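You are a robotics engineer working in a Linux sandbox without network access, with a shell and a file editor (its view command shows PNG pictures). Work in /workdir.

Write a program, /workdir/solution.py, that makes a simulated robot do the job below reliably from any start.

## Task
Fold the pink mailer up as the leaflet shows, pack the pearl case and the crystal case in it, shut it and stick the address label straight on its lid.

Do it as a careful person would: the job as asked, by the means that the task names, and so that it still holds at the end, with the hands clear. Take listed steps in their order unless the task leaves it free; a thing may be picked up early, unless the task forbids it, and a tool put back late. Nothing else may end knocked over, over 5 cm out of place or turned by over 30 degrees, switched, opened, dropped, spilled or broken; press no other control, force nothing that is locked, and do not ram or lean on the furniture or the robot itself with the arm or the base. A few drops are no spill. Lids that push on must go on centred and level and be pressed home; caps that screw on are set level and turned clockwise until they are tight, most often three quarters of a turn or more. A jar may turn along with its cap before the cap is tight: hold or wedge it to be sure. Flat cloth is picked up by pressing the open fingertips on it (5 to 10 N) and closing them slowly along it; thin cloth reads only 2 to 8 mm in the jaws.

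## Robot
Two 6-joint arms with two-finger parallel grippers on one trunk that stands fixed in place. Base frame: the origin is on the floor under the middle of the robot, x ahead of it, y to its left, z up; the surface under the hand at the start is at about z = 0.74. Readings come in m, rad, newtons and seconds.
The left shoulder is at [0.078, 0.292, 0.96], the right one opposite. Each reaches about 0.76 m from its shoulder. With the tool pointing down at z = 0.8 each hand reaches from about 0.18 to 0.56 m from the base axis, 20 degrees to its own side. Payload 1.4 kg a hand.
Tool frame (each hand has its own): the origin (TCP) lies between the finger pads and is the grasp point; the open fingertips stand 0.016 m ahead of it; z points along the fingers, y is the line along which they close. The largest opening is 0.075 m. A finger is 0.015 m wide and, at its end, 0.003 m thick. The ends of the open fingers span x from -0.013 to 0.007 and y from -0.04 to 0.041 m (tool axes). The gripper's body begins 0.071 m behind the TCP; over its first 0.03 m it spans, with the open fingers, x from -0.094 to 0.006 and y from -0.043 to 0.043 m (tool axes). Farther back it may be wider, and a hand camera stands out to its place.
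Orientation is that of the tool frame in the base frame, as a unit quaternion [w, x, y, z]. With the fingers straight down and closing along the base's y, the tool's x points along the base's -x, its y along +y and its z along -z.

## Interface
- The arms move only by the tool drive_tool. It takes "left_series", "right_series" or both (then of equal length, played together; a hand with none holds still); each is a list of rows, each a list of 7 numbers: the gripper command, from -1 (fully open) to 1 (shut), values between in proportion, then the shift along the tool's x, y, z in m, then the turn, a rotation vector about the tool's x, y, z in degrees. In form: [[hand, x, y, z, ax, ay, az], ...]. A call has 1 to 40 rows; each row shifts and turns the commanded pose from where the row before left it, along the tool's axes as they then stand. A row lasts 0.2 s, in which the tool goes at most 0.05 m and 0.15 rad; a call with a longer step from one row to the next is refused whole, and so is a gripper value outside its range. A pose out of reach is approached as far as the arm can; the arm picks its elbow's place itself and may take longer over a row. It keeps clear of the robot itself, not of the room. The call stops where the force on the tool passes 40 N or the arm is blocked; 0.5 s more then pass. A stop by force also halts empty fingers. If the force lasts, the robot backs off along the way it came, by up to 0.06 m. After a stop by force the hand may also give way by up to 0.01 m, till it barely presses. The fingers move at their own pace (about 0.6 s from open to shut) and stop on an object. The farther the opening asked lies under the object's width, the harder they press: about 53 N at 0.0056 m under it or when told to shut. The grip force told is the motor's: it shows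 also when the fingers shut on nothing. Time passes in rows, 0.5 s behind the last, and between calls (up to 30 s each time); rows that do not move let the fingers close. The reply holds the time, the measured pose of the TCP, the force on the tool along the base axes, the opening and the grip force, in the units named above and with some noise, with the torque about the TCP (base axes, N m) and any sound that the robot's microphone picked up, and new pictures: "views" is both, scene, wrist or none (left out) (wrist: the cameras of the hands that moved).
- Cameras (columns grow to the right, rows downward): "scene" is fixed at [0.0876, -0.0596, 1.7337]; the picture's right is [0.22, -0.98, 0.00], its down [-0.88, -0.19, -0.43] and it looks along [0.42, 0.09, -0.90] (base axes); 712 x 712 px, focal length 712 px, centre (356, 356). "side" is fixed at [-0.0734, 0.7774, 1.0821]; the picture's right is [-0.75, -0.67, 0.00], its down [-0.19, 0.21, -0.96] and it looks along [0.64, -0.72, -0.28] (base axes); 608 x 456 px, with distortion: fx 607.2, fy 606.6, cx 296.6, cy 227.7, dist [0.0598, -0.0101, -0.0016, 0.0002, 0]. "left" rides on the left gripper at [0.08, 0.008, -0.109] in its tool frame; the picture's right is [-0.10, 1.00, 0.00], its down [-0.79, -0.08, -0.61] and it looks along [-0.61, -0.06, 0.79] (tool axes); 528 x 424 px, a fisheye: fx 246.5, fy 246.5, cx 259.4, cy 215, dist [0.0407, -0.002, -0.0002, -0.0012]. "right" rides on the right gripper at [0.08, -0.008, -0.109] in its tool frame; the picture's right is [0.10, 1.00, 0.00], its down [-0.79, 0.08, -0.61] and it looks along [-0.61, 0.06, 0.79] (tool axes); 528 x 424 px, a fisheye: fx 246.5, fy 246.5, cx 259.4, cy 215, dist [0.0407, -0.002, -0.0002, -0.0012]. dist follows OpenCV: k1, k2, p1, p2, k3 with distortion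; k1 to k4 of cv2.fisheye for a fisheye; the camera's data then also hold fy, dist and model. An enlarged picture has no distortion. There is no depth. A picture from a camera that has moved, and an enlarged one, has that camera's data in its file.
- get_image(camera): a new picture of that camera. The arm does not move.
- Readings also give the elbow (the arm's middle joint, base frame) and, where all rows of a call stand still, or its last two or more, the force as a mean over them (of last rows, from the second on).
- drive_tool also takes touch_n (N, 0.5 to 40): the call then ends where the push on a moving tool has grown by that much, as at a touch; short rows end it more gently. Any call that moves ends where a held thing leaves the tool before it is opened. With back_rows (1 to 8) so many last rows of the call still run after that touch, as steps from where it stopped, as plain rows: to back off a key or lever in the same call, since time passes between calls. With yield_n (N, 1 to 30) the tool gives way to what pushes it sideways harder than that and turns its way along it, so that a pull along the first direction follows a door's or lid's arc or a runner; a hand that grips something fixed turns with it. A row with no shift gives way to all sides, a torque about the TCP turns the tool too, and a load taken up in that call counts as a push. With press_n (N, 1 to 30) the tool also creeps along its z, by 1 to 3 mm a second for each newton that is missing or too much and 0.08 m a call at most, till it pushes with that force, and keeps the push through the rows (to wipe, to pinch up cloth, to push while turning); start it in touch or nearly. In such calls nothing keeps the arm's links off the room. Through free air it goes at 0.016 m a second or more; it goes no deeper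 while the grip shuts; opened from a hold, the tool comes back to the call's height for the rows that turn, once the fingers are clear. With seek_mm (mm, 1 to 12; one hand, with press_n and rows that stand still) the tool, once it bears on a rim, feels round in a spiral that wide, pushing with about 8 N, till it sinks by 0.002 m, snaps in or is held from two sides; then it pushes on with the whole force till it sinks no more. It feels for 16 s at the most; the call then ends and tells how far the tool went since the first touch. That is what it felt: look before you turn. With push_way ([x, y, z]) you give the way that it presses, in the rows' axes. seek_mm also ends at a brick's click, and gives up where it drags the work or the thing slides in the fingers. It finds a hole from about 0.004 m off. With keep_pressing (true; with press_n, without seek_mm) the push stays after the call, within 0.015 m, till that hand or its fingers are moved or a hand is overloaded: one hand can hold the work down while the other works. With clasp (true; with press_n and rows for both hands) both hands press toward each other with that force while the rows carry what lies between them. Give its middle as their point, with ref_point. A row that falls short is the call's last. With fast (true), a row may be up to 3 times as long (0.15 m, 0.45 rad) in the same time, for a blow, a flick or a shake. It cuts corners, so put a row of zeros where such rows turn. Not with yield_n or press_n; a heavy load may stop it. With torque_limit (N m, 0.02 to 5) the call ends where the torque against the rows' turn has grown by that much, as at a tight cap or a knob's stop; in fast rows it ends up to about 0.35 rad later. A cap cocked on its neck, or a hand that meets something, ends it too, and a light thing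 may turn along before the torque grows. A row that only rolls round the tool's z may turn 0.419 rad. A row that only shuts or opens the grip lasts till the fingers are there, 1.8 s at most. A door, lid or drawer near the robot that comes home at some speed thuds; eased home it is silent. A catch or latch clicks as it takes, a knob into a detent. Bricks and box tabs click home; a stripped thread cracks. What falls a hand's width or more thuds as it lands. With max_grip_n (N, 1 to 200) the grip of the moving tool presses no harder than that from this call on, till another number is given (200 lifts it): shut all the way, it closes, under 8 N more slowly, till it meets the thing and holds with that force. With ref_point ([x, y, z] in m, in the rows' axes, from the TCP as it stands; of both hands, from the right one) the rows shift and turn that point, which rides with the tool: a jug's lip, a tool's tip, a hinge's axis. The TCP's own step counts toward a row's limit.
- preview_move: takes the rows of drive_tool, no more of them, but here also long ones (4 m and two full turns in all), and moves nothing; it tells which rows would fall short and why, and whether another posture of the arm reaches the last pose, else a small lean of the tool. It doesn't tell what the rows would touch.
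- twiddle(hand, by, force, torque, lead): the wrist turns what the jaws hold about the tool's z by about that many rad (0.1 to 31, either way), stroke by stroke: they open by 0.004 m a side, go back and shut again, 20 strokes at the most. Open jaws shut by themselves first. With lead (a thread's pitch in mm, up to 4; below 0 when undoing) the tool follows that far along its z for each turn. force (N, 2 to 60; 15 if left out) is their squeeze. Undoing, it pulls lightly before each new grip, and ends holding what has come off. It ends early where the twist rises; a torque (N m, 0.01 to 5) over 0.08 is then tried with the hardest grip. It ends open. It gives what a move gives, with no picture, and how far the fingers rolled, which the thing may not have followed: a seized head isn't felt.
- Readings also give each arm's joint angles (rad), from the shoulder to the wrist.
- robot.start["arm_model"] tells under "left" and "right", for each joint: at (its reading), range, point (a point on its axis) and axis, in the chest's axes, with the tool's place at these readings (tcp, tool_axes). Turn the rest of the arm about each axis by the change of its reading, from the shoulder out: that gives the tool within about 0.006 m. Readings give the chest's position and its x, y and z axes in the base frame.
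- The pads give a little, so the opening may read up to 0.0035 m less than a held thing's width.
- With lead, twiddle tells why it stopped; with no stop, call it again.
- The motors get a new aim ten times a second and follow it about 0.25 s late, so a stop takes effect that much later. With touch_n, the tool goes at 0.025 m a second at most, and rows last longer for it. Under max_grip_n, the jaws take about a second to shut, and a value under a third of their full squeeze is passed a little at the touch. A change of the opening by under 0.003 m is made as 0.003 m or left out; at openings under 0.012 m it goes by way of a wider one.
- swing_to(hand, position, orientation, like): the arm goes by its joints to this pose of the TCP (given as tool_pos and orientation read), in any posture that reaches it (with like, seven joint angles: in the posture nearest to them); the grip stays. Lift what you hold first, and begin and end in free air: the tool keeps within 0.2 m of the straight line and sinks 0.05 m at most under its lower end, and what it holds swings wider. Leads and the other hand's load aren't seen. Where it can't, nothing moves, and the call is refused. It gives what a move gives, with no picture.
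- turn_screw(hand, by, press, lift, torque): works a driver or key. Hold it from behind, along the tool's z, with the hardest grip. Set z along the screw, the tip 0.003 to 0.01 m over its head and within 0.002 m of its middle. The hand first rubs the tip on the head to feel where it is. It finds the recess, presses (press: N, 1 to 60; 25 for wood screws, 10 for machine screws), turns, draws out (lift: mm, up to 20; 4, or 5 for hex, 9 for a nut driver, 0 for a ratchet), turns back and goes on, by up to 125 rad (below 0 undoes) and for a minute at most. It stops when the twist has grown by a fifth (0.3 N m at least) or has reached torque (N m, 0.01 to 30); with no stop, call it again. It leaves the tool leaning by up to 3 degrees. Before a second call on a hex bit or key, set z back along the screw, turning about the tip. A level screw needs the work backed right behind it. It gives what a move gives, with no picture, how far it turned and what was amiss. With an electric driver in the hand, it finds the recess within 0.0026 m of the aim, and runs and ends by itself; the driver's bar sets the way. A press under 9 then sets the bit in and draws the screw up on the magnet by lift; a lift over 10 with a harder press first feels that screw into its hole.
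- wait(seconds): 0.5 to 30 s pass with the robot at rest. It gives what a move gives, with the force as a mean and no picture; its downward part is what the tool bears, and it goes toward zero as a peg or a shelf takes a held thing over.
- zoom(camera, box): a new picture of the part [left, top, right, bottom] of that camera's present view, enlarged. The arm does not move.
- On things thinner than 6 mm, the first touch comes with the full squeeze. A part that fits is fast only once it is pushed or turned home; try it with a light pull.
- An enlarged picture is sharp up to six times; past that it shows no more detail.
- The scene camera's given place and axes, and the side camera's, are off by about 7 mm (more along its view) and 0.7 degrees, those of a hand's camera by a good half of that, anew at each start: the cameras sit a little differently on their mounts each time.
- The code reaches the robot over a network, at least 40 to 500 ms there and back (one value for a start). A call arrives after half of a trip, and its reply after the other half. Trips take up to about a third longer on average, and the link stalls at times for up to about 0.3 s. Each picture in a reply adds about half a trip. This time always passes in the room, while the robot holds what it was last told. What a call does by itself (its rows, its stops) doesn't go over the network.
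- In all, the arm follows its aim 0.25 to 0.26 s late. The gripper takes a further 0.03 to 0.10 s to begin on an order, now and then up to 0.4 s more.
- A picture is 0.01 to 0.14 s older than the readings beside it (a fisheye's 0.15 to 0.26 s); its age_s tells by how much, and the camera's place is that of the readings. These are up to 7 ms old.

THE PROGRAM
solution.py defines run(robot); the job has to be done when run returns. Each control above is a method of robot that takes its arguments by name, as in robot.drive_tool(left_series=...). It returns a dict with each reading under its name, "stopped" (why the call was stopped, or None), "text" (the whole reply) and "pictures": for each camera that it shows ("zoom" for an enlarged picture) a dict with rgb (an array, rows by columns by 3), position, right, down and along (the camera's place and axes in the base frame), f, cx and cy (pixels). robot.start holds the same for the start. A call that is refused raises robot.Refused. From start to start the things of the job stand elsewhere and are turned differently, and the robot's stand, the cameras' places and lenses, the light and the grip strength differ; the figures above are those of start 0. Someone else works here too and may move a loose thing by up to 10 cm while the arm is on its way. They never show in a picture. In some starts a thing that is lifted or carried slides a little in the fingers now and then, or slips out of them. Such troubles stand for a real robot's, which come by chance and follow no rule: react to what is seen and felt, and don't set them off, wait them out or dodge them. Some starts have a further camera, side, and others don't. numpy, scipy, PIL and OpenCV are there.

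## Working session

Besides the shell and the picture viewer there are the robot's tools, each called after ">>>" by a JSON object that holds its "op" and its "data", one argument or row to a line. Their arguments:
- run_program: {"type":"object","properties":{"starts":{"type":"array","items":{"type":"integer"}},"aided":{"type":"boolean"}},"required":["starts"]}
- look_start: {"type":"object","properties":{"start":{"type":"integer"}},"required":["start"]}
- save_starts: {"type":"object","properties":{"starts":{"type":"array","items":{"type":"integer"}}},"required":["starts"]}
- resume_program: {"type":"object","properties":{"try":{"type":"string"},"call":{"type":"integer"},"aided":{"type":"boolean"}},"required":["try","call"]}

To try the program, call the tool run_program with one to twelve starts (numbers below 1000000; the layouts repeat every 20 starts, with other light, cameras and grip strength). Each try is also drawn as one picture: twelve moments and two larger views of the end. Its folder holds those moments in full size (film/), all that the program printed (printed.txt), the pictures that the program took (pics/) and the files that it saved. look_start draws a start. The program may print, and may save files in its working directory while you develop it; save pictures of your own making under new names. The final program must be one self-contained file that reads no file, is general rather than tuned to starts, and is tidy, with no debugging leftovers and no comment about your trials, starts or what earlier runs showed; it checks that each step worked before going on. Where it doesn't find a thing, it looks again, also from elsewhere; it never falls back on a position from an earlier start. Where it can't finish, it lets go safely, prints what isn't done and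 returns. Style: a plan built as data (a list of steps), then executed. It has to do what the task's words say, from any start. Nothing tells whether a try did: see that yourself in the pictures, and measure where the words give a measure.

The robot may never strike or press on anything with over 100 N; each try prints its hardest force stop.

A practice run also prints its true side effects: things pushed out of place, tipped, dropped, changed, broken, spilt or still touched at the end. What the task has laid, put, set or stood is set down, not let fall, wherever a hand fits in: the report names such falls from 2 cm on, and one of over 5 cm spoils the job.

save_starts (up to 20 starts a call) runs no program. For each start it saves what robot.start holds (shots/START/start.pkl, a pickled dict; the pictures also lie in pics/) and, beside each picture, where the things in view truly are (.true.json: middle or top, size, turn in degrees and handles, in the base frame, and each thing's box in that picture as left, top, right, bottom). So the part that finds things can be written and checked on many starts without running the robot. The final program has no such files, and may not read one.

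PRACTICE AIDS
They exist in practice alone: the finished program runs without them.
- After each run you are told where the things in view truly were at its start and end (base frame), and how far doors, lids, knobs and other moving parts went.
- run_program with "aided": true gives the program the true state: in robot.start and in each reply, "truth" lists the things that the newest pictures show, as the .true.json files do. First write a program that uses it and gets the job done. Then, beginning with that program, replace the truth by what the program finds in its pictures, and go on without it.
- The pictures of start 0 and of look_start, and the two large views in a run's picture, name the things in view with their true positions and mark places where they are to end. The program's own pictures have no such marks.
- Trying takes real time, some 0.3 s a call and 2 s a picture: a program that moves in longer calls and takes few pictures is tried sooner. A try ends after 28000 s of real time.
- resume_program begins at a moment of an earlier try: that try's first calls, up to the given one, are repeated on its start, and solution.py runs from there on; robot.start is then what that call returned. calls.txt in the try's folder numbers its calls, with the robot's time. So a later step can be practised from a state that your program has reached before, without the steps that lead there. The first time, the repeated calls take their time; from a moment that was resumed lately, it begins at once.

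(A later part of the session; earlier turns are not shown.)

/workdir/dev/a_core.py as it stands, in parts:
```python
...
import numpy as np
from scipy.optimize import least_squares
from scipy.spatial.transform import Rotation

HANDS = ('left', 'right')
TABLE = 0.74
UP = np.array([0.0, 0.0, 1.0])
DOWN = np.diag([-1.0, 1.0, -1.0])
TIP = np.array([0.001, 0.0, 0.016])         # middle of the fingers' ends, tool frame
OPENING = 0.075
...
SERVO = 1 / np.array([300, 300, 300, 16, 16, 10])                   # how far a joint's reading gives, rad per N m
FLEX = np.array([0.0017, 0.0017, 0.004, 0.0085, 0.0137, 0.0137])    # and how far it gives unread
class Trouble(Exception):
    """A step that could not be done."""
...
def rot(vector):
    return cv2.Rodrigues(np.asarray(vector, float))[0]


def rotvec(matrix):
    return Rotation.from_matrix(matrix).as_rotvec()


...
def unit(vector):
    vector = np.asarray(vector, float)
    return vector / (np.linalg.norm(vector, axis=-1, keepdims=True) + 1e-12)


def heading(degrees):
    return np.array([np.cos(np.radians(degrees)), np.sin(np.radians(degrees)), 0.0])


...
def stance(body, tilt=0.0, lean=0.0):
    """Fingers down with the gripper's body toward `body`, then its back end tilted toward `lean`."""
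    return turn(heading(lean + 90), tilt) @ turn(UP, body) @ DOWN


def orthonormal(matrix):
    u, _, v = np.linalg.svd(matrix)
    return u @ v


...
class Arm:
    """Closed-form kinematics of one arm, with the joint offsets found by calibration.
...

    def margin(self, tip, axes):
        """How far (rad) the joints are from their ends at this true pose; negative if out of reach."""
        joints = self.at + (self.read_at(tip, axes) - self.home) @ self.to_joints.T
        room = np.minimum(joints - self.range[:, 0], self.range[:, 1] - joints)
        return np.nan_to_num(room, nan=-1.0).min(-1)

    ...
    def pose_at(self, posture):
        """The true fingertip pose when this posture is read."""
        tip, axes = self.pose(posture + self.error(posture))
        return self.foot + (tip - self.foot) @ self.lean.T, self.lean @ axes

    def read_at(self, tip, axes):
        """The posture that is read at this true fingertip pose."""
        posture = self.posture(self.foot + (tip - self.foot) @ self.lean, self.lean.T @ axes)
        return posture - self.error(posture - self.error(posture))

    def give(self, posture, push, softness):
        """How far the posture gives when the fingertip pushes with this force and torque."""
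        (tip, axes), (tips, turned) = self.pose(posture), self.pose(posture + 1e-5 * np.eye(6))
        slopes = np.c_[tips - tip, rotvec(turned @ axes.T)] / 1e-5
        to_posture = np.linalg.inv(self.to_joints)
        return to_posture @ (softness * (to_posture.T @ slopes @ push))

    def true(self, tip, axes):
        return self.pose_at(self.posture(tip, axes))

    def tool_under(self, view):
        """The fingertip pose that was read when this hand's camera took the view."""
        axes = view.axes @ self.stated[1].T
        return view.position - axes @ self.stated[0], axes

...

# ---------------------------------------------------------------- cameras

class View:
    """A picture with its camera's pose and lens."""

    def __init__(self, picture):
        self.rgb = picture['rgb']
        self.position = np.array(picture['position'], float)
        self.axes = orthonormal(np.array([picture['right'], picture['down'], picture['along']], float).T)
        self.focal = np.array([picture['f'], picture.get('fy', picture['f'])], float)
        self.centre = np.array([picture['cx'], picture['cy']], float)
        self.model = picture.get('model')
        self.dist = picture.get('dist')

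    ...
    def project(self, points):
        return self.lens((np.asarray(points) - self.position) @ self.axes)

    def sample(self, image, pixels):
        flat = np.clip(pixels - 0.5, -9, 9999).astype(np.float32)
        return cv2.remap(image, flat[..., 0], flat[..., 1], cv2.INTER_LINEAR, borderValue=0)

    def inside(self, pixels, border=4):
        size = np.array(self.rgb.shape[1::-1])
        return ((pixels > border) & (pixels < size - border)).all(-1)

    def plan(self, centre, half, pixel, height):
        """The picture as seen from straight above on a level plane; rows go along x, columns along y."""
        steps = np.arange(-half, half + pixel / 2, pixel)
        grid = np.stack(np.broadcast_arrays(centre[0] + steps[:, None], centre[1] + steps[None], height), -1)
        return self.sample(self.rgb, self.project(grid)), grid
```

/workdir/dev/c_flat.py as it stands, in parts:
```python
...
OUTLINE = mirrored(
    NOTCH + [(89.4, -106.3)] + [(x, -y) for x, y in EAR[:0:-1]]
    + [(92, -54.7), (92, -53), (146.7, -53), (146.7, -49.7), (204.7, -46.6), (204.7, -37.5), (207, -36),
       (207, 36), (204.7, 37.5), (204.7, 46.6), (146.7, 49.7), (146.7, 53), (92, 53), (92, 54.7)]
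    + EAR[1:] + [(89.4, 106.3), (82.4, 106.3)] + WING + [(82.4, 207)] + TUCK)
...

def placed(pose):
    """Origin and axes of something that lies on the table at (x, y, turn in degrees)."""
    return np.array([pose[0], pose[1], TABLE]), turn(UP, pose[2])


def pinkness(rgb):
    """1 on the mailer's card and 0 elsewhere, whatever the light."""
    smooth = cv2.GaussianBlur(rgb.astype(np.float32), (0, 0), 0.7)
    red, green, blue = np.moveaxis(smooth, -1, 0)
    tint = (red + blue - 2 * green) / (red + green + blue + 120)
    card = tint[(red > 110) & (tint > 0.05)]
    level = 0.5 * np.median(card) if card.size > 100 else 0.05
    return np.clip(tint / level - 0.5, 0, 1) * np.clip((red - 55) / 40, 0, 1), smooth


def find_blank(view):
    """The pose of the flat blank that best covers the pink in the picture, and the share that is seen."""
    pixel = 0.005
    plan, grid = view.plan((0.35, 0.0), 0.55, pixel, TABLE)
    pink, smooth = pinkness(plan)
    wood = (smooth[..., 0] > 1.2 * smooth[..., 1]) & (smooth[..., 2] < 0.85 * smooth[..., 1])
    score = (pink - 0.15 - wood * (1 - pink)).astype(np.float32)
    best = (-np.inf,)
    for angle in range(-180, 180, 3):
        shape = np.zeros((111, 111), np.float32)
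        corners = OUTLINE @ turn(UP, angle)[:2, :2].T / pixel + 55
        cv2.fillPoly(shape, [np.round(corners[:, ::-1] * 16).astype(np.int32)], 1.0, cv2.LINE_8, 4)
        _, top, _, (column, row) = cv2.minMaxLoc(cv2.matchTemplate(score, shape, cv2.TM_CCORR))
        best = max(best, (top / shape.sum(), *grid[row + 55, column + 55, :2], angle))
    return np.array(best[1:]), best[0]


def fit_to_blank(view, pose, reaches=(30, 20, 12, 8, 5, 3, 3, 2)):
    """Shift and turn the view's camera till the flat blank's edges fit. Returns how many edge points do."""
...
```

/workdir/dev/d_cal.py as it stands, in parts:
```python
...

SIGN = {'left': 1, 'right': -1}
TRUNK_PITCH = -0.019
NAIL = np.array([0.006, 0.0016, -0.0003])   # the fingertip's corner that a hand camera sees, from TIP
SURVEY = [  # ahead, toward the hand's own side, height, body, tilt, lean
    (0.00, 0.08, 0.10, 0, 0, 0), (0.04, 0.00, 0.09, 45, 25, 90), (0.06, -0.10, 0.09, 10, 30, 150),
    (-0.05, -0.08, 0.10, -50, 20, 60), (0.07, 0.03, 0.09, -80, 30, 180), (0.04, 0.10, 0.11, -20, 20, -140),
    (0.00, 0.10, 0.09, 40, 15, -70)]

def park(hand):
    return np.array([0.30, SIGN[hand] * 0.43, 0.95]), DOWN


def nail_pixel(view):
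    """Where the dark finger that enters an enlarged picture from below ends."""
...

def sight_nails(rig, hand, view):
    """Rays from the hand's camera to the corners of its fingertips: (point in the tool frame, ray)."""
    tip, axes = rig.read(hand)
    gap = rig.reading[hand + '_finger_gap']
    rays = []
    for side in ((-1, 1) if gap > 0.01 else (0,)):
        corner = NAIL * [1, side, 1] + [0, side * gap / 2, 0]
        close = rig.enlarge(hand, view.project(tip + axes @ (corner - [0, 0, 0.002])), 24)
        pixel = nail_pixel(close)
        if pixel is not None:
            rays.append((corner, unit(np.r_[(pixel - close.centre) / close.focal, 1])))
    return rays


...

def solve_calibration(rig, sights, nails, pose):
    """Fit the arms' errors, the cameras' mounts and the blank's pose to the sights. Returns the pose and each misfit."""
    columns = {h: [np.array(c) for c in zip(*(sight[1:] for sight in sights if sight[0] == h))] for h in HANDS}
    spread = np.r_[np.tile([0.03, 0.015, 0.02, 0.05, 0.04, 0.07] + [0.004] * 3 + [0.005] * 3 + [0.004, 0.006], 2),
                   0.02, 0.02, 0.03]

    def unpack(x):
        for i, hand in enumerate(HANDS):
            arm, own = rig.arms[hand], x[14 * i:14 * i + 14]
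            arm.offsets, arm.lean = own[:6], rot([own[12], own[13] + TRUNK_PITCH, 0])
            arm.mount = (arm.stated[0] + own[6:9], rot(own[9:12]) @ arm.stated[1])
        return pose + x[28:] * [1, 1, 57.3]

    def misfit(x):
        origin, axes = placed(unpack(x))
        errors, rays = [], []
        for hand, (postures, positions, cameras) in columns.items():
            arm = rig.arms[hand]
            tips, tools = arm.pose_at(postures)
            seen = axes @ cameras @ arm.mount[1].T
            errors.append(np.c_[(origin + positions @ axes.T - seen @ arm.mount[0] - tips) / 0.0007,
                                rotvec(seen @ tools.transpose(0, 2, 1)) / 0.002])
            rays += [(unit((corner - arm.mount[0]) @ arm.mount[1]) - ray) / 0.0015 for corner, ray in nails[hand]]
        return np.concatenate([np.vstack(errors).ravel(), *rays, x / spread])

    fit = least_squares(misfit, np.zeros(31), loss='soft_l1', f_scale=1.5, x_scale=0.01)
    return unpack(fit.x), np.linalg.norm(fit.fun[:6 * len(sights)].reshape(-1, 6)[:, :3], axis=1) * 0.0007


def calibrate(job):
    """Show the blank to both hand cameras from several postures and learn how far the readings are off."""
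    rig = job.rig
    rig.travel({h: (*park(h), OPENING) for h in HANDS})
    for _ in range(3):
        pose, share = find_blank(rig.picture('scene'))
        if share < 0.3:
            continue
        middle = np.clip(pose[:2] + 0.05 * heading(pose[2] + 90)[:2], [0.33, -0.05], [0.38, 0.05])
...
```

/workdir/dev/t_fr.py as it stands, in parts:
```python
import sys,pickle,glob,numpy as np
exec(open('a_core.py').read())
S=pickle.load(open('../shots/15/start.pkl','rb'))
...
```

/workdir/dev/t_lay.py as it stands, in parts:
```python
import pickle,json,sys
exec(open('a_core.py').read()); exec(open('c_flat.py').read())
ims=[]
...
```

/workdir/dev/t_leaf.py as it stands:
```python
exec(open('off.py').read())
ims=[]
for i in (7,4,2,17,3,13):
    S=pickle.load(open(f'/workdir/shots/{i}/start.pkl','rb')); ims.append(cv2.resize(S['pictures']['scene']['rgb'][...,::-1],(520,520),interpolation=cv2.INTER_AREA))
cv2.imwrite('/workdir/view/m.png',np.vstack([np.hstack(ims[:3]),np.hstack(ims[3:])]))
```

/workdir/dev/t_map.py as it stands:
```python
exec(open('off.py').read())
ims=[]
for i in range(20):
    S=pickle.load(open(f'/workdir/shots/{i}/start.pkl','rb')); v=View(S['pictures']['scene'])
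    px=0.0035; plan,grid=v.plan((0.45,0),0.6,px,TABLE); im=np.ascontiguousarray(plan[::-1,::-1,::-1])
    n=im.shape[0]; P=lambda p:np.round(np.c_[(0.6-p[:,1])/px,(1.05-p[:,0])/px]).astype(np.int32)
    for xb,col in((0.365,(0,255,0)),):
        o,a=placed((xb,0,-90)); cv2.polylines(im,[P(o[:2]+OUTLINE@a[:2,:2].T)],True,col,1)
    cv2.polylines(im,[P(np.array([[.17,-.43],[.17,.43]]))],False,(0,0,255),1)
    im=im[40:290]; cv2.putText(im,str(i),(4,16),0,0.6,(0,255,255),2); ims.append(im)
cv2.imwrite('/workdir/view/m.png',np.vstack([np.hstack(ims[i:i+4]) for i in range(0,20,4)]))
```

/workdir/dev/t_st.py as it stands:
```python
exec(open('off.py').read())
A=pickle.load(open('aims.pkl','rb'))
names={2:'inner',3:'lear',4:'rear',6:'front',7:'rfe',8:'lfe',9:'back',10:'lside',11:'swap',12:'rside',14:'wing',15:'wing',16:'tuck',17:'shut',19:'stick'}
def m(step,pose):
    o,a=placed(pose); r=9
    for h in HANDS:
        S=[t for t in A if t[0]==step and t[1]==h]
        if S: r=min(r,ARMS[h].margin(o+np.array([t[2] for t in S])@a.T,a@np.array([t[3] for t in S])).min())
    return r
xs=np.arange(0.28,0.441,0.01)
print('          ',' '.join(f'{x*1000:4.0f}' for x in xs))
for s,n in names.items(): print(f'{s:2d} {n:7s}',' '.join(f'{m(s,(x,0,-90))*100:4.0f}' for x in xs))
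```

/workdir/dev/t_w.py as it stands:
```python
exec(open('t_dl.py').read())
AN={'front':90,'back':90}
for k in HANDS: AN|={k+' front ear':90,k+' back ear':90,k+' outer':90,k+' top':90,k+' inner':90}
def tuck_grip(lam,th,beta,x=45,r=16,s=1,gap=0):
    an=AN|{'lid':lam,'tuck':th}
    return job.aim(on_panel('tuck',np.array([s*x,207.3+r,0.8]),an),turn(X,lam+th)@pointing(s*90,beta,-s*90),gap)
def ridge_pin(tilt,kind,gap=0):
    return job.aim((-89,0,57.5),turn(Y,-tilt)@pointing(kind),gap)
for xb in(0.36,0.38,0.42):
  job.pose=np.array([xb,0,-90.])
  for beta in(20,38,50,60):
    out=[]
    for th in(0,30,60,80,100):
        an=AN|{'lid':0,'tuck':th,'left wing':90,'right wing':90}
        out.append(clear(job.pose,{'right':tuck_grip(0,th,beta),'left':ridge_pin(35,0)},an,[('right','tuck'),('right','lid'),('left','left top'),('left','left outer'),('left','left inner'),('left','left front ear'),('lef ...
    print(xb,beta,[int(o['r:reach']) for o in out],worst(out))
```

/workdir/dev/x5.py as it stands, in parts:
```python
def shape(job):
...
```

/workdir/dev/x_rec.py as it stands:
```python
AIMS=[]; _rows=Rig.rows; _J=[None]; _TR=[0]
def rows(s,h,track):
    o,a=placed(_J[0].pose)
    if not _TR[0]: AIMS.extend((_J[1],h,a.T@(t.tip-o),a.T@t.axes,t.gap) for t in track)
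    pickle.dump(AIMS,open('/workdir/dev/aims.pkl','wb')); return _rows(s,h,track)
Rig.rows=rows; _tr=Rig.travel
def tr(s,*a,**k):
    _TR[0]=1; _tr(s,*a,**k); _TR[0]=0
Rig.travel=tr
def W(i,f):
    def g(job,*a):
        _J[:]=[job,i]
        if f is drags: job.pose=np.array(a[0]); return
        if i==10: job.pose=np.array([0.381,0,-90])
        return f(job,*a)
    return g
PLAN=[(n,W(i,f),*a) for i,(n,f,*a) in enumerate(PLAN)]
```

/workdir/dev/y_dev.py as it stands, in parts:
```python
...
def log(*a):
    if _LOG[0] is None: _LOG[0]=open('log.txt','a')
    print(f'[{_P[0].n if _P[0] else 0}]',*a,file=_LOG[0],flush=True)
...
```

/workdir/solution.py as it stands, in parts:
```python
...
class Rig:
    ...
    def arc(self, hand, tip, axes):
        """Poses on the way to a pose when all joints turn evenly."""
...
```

View /workdir/view/m.png

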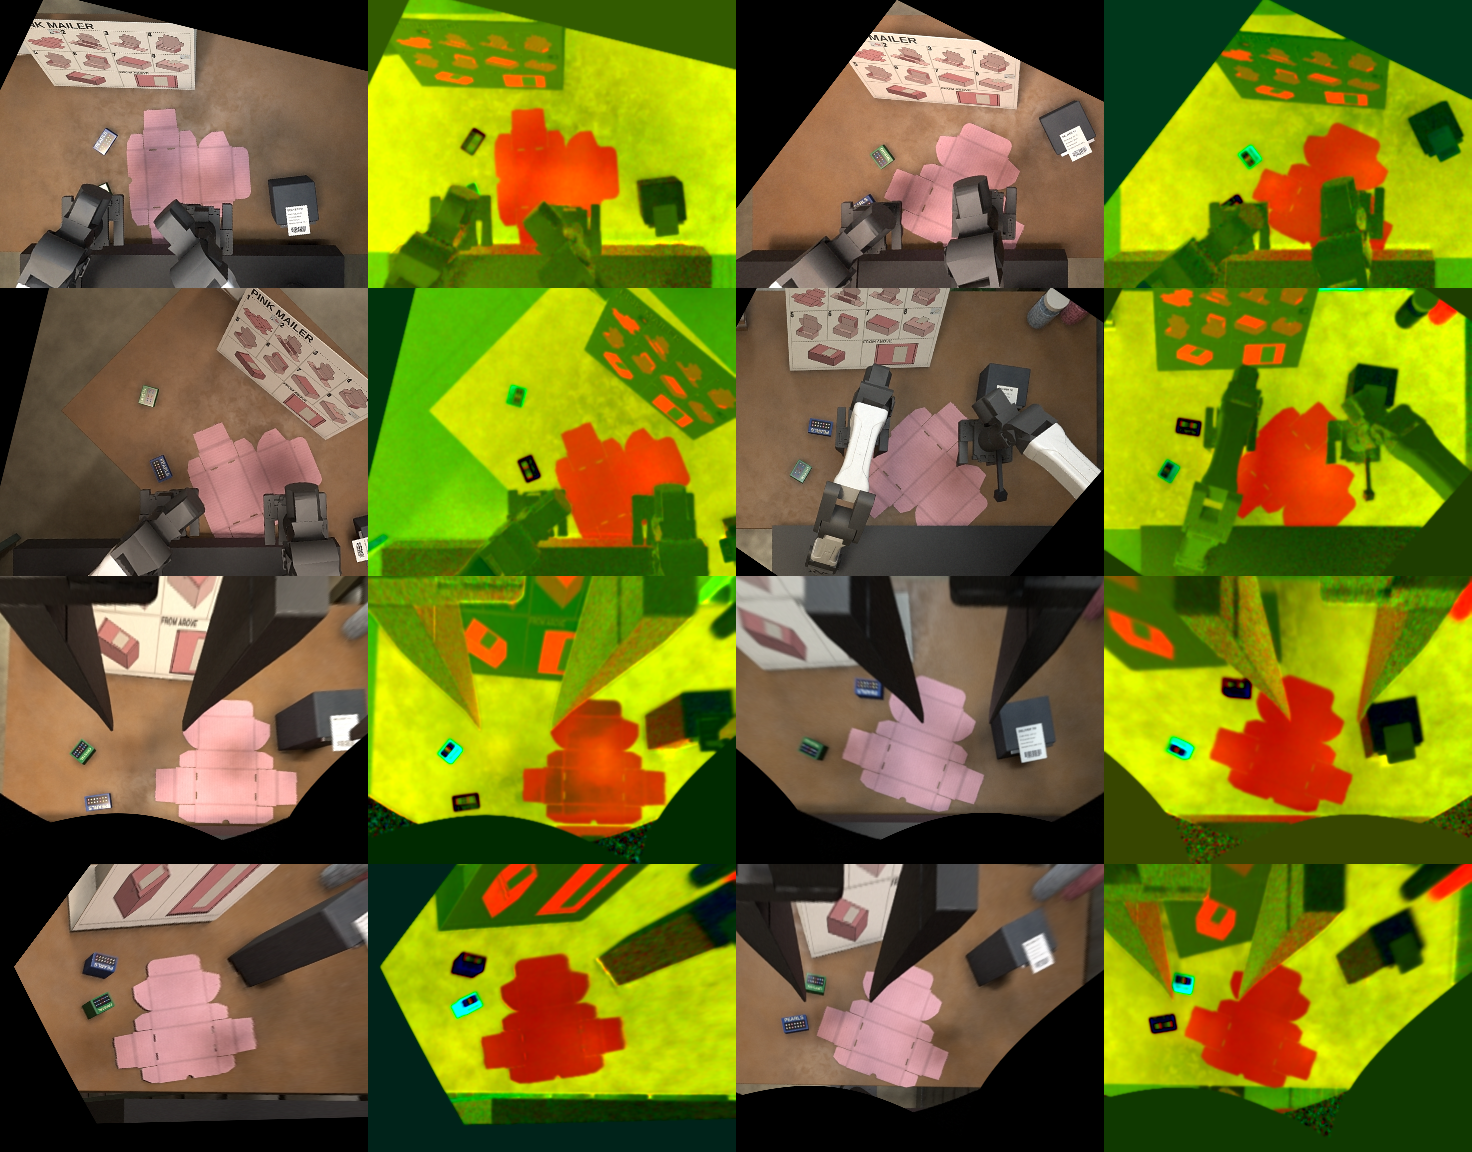

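```bash
cd /workdir; mkdir -p old; cp -r dev old/dev_ctx5; cd dev; mkdir -p attic; mv an*.py e[1-4].py x[0-9]*.py x_base.py x_rec.py x_lib.py.txt lib0.py vis0.py rect.py t_d*.py t_n*.py t_r*.py t_fr.py t_kin.py t_lay.py t_lean.py t_tip.py t_w.py t_find.py t_beam.py t_leaf.py t_wood*.py t_st.py t_map.py mk cal.pkl s15.pkl attic/
python3 - <<'E'
import re
s=open('a_core.py').read()
s=s.replace("from scipy.optimize import least_squares\n","from scipy.ndimage import distance_transform_edt, map_coordinates\nfrom scipy.optimize import least_squares\nfrom scipy.spatial import cKDTree\n")
s=s.replace("TABLE = 0.74\nUP = np.array([0.0, 0.0, 1.0])\n","OTHER = {'left': 'right', 'right': 'left'}\nSIGN = {'left': 1, 'right': -1}             # each hand's side along the base's y\nSIDE = {'left': -1, 'right': 1}             # and along the mailer's x\nTABLE = 0.74\nX, Y, UP = np.eye(3)\n")
a=s.index("    def tool_under(self, view):"); b=s.index("# ---------------------------------------------------------------- cameras")
s=s[:a].rstrip()+"\n\n\n"+s[b:]
s=s.replace('''def orthonormal(matrix):''','''def placed(pose):
    """Origin and axes of things that lie on the table at (x, y, turn in degrees)."""
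    pose = np.asarray(pose, float)
    c, s = np.cos(np.radians(pose[..., 2])), np.sin(np.radians(pose[..., 2]))
    axes = np.stack([c, -s, 0 * c, s, c, 0 * c, 0 * c, 0 * c, 0 * c + 1], -1).reshape(c.shape + (3, 3))
    return pose * [1, 1, 0] + TABLE * UP, axes


def in_room(pose, points):
    """Points of a thing's own frame in the base frame, for one pose of it or for many."""
    origin, axes = placed(pose)
    return origin[..., None, :] + np.asarray(points, float) @ np.swapaxes(axes, -1, -2)


def orthonormal(matrix):''')
s=s.replace('''    def margin(self, tip, axes):
        """How far (rad) the joints are from their ends at this true pose; negative if out of reach."""
        joints = self.at + (self.read_at(tip, axes) - self.home) @ self.to_joints.T''','''    def margin(self, posture):
        """How far (rad) the joints are from their ends; negative if out of reach."""
        joints = self.at + (posture - self.home) @ self.to_joints.T''')
s=s.replace('''    def true(self, tip, axes):
        return self.pose_at(self.posture(tip, axes))
''','''    def arc(self, begin, end):
        """Fingertip poses on the way between two poses when all joints turn evenly."""
        begin, end = self.posture(*begin), self.posture(*end)
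        count = int(np.nan_to_num(np.abs(end - begin).max()) / 0.09) + 1
        return self.pose(begin + np.linspace(0, 1, count + 1)[1:, None] * (end - begin))
''')
a=s.index("    def plan(self, centre, half, pixel, height):")
s=s[:a].rstrip()+"\n"
s=s.replace('''        self.rgb = picture['rgb']
        self.position''','''        self.rgb = picture['rgb']
        self.size = np.array(self.rgb.shape[1::-1])
        self.position''').replace('''        size = np.array(self.rgb.shape[1::-1])
        return ((pixels > border) & (pixels < size - border)).all(-1)''','''        return ((pixels > border) & (pixels < self.size - border)).all(-1)''')
s+='''
    def from_above(self, image, height=0.0):
        """An image of this view laid on the map's grid, this high over the table."""
        return self.sample(image, self.project(GRID + height * UP))
'''
s=s.replace('''# ---------------------------------------------------------------- cameras
''','''# ---------------------------------------------------------------- cameras

CELL = 0.005
GRID = np.stack(np.broadcast_arrays(np.arange(-0.1, 0.95, CELL)[:, None], np.arange(-0.75, 0.75, CELL), TABLE), -1)

''')
open('a_core.py','w').write(s)
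s=open('c_flat.py').read()
a=s.index("def placed(pose):"); b=s.index("def pinkness")
s=s[:a]+s[b:]
s=s.replace('''    pixel = 0.005
    plan, grid = view.plan((0.35, 0.0), 0.55, pixel, TABLE)
    pink, smooth = pinkness(plan)''','''    pink, smooth = pinkness(view.from_above(view.rgb))''').replace(".T / pixel + 55",".T / CELL + 55").replace("*grid[row + 55","*GRID[row + 55")
open('c_flat.py','w').write(s)
E
cat > b_rig.py <<'E'


# ---------------------------------------------------------------- moving the arms

Aim = namedtuple('Aim', 'tip axes gap push rows', defaults=(None, None, None, None, 1))
FREE = np.zeros(6)


def push(force, lever=(0, 0, 0)):
    """Force and torque at the fingertips' middle for a force that acts this far from it."""
    return np.r_[force, np.cross(lever, force)]


def completed(aim, before):
    """The aim with all that it leaves open taken from the aim before it."""
    return Aim(*(old if new is None else new for old, new in zip(before, aim)))


class Rig:
    """Moves the fingertips through true poses, keeps track of the commands and takes the pictures."""

    def __init__(self, robot):
        self.robot = robot
        self.reading = {}
        self.note(robot.start)
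        chest = np.array([0.0, 0.0, robot.start['chest position'][2]])
        self.arms = {h: Arm(robot.start['arm_model'][h], chest) for h in HANDS}
        self.lenses = {name: View(picture) for name, picture in robot.start['pictures'].items()}
        self.fixed = {}     # a fixed camera's true place, and the turn that its given axes are off by
        self.aim, self.command, self.trim, self.adrift = {}, {}, {}, set()
        for h, arm in self.arms.items():
            view, (tip, axes) = self.lenses[h], self.read(h)
            arm.stated = arm.mount = (axes.T @ (view.position - tip), axes.T @ view.axes)
            self.restart(h, self.gap(h))

    def note(self, reply):
        self.reading.update({k: v for k, v in reply.items() if k != 'pictures'})
        return reply

    def restart(self, hand, gap):
        """Take the hand's present pose as its aim, as the robot does after a stop."""
        self.command[hand], self.trim[hand] = self.read(hand), np.zeros(6)
        self.aim[hand] = Aim(*self.where(hand), gap, FREE)
        self.adrift.add(hand)

    def read(self, hand):
        w, x, y, z = self.reading[hand + '_orientation']
        axes = Rotation.from_quat([x, y, z, w]).as_matrix()
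        return np.array(self.reading[hand + '_tool_pos']) + axes @ TIP, axes

    def posture(self, hand):
        return self.arms[hand].posture(*self.read(hand))

    def where(self, hand):
        return self.arms[hand].pose_at(self.posture(hand))

    def gap(self, hand):
        return self.reading[hand + '_finger_gap']

    def force(self, hand):
        return np.array(self.reading[hand + '_ft_force'])

    def sweep(self, frames, step, swing):
        """One aim a row for each hand that the frames name."""
        now = {h: self.aim[h] for h in HANDS if any(h in frame for frame in frames)}
        tracks = {h: [] for h in now}
        for frame in frames:
            goals = {h: completed(frame.get(h, Aim()), now[h]) for h in now}
            legs = {h: (goal.tip - now[h].tip, rotvec(goal.axes @ now[h].axes.T), goal.push - now[h].push)
                    for h, goal in goals.items()}
            needs = [np.linalg.norm(part) / most - 1e-6 for leg in legs.values() for part, most in zip(leg, (step, swing, 6))]
            count = int(np.ceil(max(needs + [goal.rows for goal in goals.values()])))
            for h, (shift, spin, rise) in legs.items():
                tracks[h] += [Aim(now[h].tip + shift * t, rot(spin * t) @ now[h].axes, goals[h].gap, now[h].push + rise * t)
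                              for t in np.arange(1, count + 1) / count]
            now = goals
        return tracks

    def play(self, ways, step=0.03, swing=0.11, rest=0, carrying=False, **options):
        """Lead each hand through its list of aims, all in step. Returns why they stopped early, if they did."""
        frames = [{h: way[i] for h, way in ways.items() if i < len(way)} for i in range(max(map(len, ways.values())))]
        tracks = self.sweep(frames + [{}] * rest, step, swing)
        for h, track in tracks.items():
            postures = self.arms[h].read_at(np.array([t.tip for t in track]), np.array([t.axes for t in track]))
            if self.arms[h].margin(postures).min() < 0.004:
                raise Trouble(f'a pose lies out of the {h} arm\'s reach')
        while any(tracks.values()):
            before = dict(self.aim)
            series = {h + '_series': self.rows(h, track[:40]) for h, track in tracks.items()}
            reply = self.note(self.robot.drive_tool(**series, **options))
            stop = reply['stopped'] or ('approached as far as' in reply['text'] and 'it fell short')
            if not stop:
                tracks = {h: track[40:] for h, track in tracks.items()}
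                continue
            for h in HANDS if reply['stopped'] else [h for h in tracks if h + ' hand out of reach' in reply['text']]:
                self.restart(h, self.aim[h].gap)
            row = re.search(r'stopped in row (\d+)', reply['text'])
            if carrying or not row or 'held thing left' not in reply['text']:
                return stop
            ahead = {h: [before[h]] + tracks.get(h, [before[h]] * max(map(len, tracks.values()))) for h in HANDS}
            tracks = self.sweep([dict(zip(HANDS, pair)) for pair in zip(*ahead.values())][int(row[1]) - 1:], 0.04, 0.12)
        return None

    def settle(self, hand):
        """Make up for what the joints' friction leaves of the last move."""
        for _ in range(3):
            if np.linalg.norm(self.where(hand)[0] - self.aim[hand].tip) > 0.0006:
                lag = self.arms[hand].read_at(*self.aim[hand][:2]) - self.posture(hand)
                self.trim[hand] = np.clip(self.trim[hand] + lag, -0.04, 0.04)
                self.play({hand: [Aim()]}, rest=2)

    def travel(self, ways, **options):
        """Swing hands through free air along their lists of aims."""
        self.trim.update({h: np.zeros(6) for h in ways})
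        stop = self.play(ways, step=0.04, swing=0.12, **options)
        if stop:
            raise Trouble(f'a hand was held up on its way: {stop}')
        for h in self.adrift & set(ways):
            self.anchor(h)

    def direct(self, hand, goal):
        """The aims that lead to a goal with all joints turning evenly."""
        return [Aim(*pose, goal.gap, FREE) for pose in zip(*self.arms[hand].arc(self.aim[hand][:2], goal[:2]))]

    def anchor(self, hand):
        """Give the hand its present command anew as an absolute pose, since a stop leaves it unknown."""
        tip, axes = self.command[hand]
        x, y, z, w = Rotation.from_matrix(axes).as_quat().tolist()
        self.note(self.robot.swing_to(hand=hand, position=(tip - axes @ TIP).tolist(), orientation=[w, x, y, z],
                                      like=list(self.reading[hand + '_joint angles'])))
        self.adrift.discard(hand)

    def rows(self, hand, track):
        arm, rows = self.arms[hand], []
        for aim in track:
            posture = arm.read_at(aim.tip, aim.axes)
            tip, axes = arm.pose(posture + self.trim[hand] + arm.give(posture, aim.push, SERVO + FLEX))
            old_tip, old_axes = self.command[hand]
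            shift = old_axes.T @ (tip - axes @ TIP - old_tip + old_axes @ TIP)
            grip = np.clip(1 - 2 * aim.gap / OPENING, -1, 1)
            rows.append([float(v) for v in (grip, *shift, *np.degrees(rotvec(old_axes.T @ axes)))])
            self.command[hand], self.aim[hand] = (tip, axes), aim
        return rows

    def camera(self, name):
        """A camera's true place, its true axes and the axes that the robot gives for it."""
        if name in HANDS:
            arm, (tip, axes) = self.arms[name], self.where(name)
            return tip + axes @ arm.mount[0], axes @ arm.mount[1], self.read(name)[1] @ arm.stated[1]
        lens = self.lenses[name]
        position, error = self.fixed.get(name, (lens.position, np.eye(3)))
        return position, error @ lens.axes, lens.axes

    def see(self, name, points=None, border=10):
        """A new view of a camera, put where the camera truly is; with points, enlarged round them. None if they are out of it."""
        if points is None:
            picture = self.note(self.robot.get_image(camera=name))['pictures'][name]
        else:
            lens, (position, axes, _) = self.lenses[name], self.camera(name)
            pixels = lens.lens((np.reshape(points, (-1, 3)) - position) @ axes)
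            low, high = np.maximum(pixels.min(0) - border, 0), np.minimum(pixels.max(0) + border, lens.size)
            if (high - low).min() < border:
                return None
            picture = self.note(self.robot.zoom(camera=name, box=[int(v) for v in (*low, *high)]))['pictures']['zoom']
        view, (position, axes, given) = View(picture), self.camera(name)
        view.position, view.axes = position, axes @ given.T @ view.axes
        return view
E
python3 - <<'E'
s=open('/workdir/dev/d_cal.py').read()
s=s.replace("SIGN = {'left': 1, 'right': -1}\n","")
s=s.replace('''def park(hand):
    return np.array([0.30, SIGN[hand] * 0.43, 0.95]), DOWN
''','''def parked(hand):
    return Aim(np.array([0.30, SIGN[hand] * 0.43, 0.95]), DOWN, OPENING)
''')
a=s.index("def sight_nails"); b=s.index("def solve_calibration")
s=s[:a]+'''def sight_nails(rig, hand):
    """Rays from the hand's camera to the corners of its fingertips: (point in the tool frame, ray in the camera's)."""
    gap, rays = rig.gap(hand), []
    for side in ((-1, 1) if gap > 0.01 else (0,)):
        corner = NAIL * [1, side, 1] + [0, side * gap / 2, 0]
        tip, axes = rig.where(hand)
        close = rig.see(hand, tip + axes @ (corner - [0, 0, 0.002]), 24)
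        pixel = nail_pixel(close)
        if pixel is not None:
            rays.append((corner, rig.camera(hand)[1].T @ close.axes @ unit(np.r_[(pixel - close.centre) / close.focal, 1])))
    return rays


def sight_blank(rig, hand, pose):
    """The arm's posture as read, and its camera's pose in the blank's frame as seen."""
    view = rig.see(hand)
    if fit_to_blank(view, pose) < 70:
        return None
    origin, axes = placed(pose)
    return hand, rig.posture(hand), axes.T @ (view.position - origin), axes.T @ view.axes


'''+s[b:]
a=s.index("def calibrate(job):")
s=s[:a]+'''def calibrate(rig):
    """Show the blank to both hand cameras from several postures and learn how far the readings are off. Returns its pose."""
    rig.travel({h: rig.direct(h, parked(h)) for h in HANDS}, rest=3)
    for camera in ('scene', 'left', 'right', 'scene'):
        pose, share = find_blank(rig.see(camera))
        if share < 0.3:
            continue
        middle = np.clip(pose[:2] + 0.05 * heading(pose[2] + 90)[:2], [0.33, -0.05], [0.38, 0.05])
        sights, nails = [], {h: [] for h in HANDS}
        for hand in HANDS:
            side = SIGN[hand]
            for i, (ahead, aside, height, body, tilt, lean) in enumerate(SURVEY):
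                tip = np.array([middle[0] + ahead, middle[1] + side * aside, TABLE + height])
                goal = Aim(tip, stance(side * body, tilt, side * lean), OPENING * (i != 1))
                rig.travel({hand: rig.direct(hand, goal)}, rest=3)
                sights.append(sight_blank(rig, hand, pose))
                if len(nails[hand]) < 5:
                    nails[hand] += sight_nails(rig, hand)
            rig.travel({hand: rig.direct(hand, parked(hand))})
        sights = [sight for sight in sights if sight]
        if min(sum(sight[0] == h for sight in sights) for h in HANDS) < 5:
            continue
        pose, misfit = solve_calibration(rig, sights, nails, pose)
        log('calibration', pose, np.round(misfit * 1000, 1), [len(nails[h]) for h in HANDS], [np.degrees(a.offsets).round(1) for a in rig.arms.values()])
        if np.sort(misfit)[-2] < 0.003:
            for h in HANDS:
                rig.aim[h] = Aim(*rig.arms[h].pose_at(rig.arms[h].posture(*rig.command[h])), OPENING, FREE)
            for name in set(rig.lenses) - set(HANDS):
                fix_camera(rig, name, pose)
            return pose
    raise Trouble('the flat mailer was not found')


def fix_camera(rig, name, pose):
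    """Find a fixed camera's true pose from where it shows the blank."""
    view = rig.see(name, in_room(pose, np.c_[OUTLINE, 0 * OUTLINE[:, 0]]), 25)
    if view:
        position, axes = view.position, view.axes
        count = fit_to_blank(view, pose, (45, 30, 20, 12, 8, 5, 3, 3, 2))
        log('camera', name, count, view.position - position)
        if count > 90 and np.linalg.norm(view.position - position) < 0.06:
            rig.fixed[name] = (view.position, view.axes @ axes.T)
'''
open('/workdir/dev/d_cal.py','w').write(s)
E
python3 - <<'E'
import json,glob
f=sorted(glob.glob('/workdir/runs/026*/pics/*zoom.json'))
for g in f[:1]+f[-1:]: print(g,open(g).read()[:600].replace('\n',''))
g=sorted(glob.glob('/workdir/runs/026*/pics/*left.json'))[0]; print(g,open(g).read()[:600].replace('\n',''))
import cv2; print(cv2.imread(f[0][:-4]+'png').shape,cv2.imread(f[-1][:-4]+'png').shape)
E
```

```text
/workdir/runs/026_start15/pics/005_zoom.json {"position": [0.301, 0.0932, 0.9691], "right": [0.1022, 0.9947, -0.0097], "down": [0.7849, -0.0747, 0.6152], "along": [0.6113, -0.0705, -0.7883], "f": 1969.7, "cx": 806.3, "cy": 457.6, "age_s": 0.183}
/workdir/runs/026_start15/pics/088_zoom.json {"position": [0.1181, 0.8199, 1.0513], "right": [-0.8849, -0.4659, 0.0], "down": [-0.0995, 0.189, -0.9769], "along": [0.4551, -0.8644, -0.2136], "f": 1006.6, "cx": 112.2, "cy": 110.5, "age_s": 0.074}
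/workdir/runs/026_start15/pics/000_left.json {"position": [0.2361, 0.2439, 1.12], "right": [0.1005, 0.9949, 0.003], "down": [0.7871, -0.0814, 0.6115], "along": [0.6086, -0.0591, -0.7913], "f": 246.5, "cx": 259.4, "cy": 215.0, "fy": 246.5, "dist": [0.0407, -0.002, -0.0002, -0.0012], "model": "fisheye", "age_s": 0.182}
(528, 528, 3) (454, 608, 3)
```

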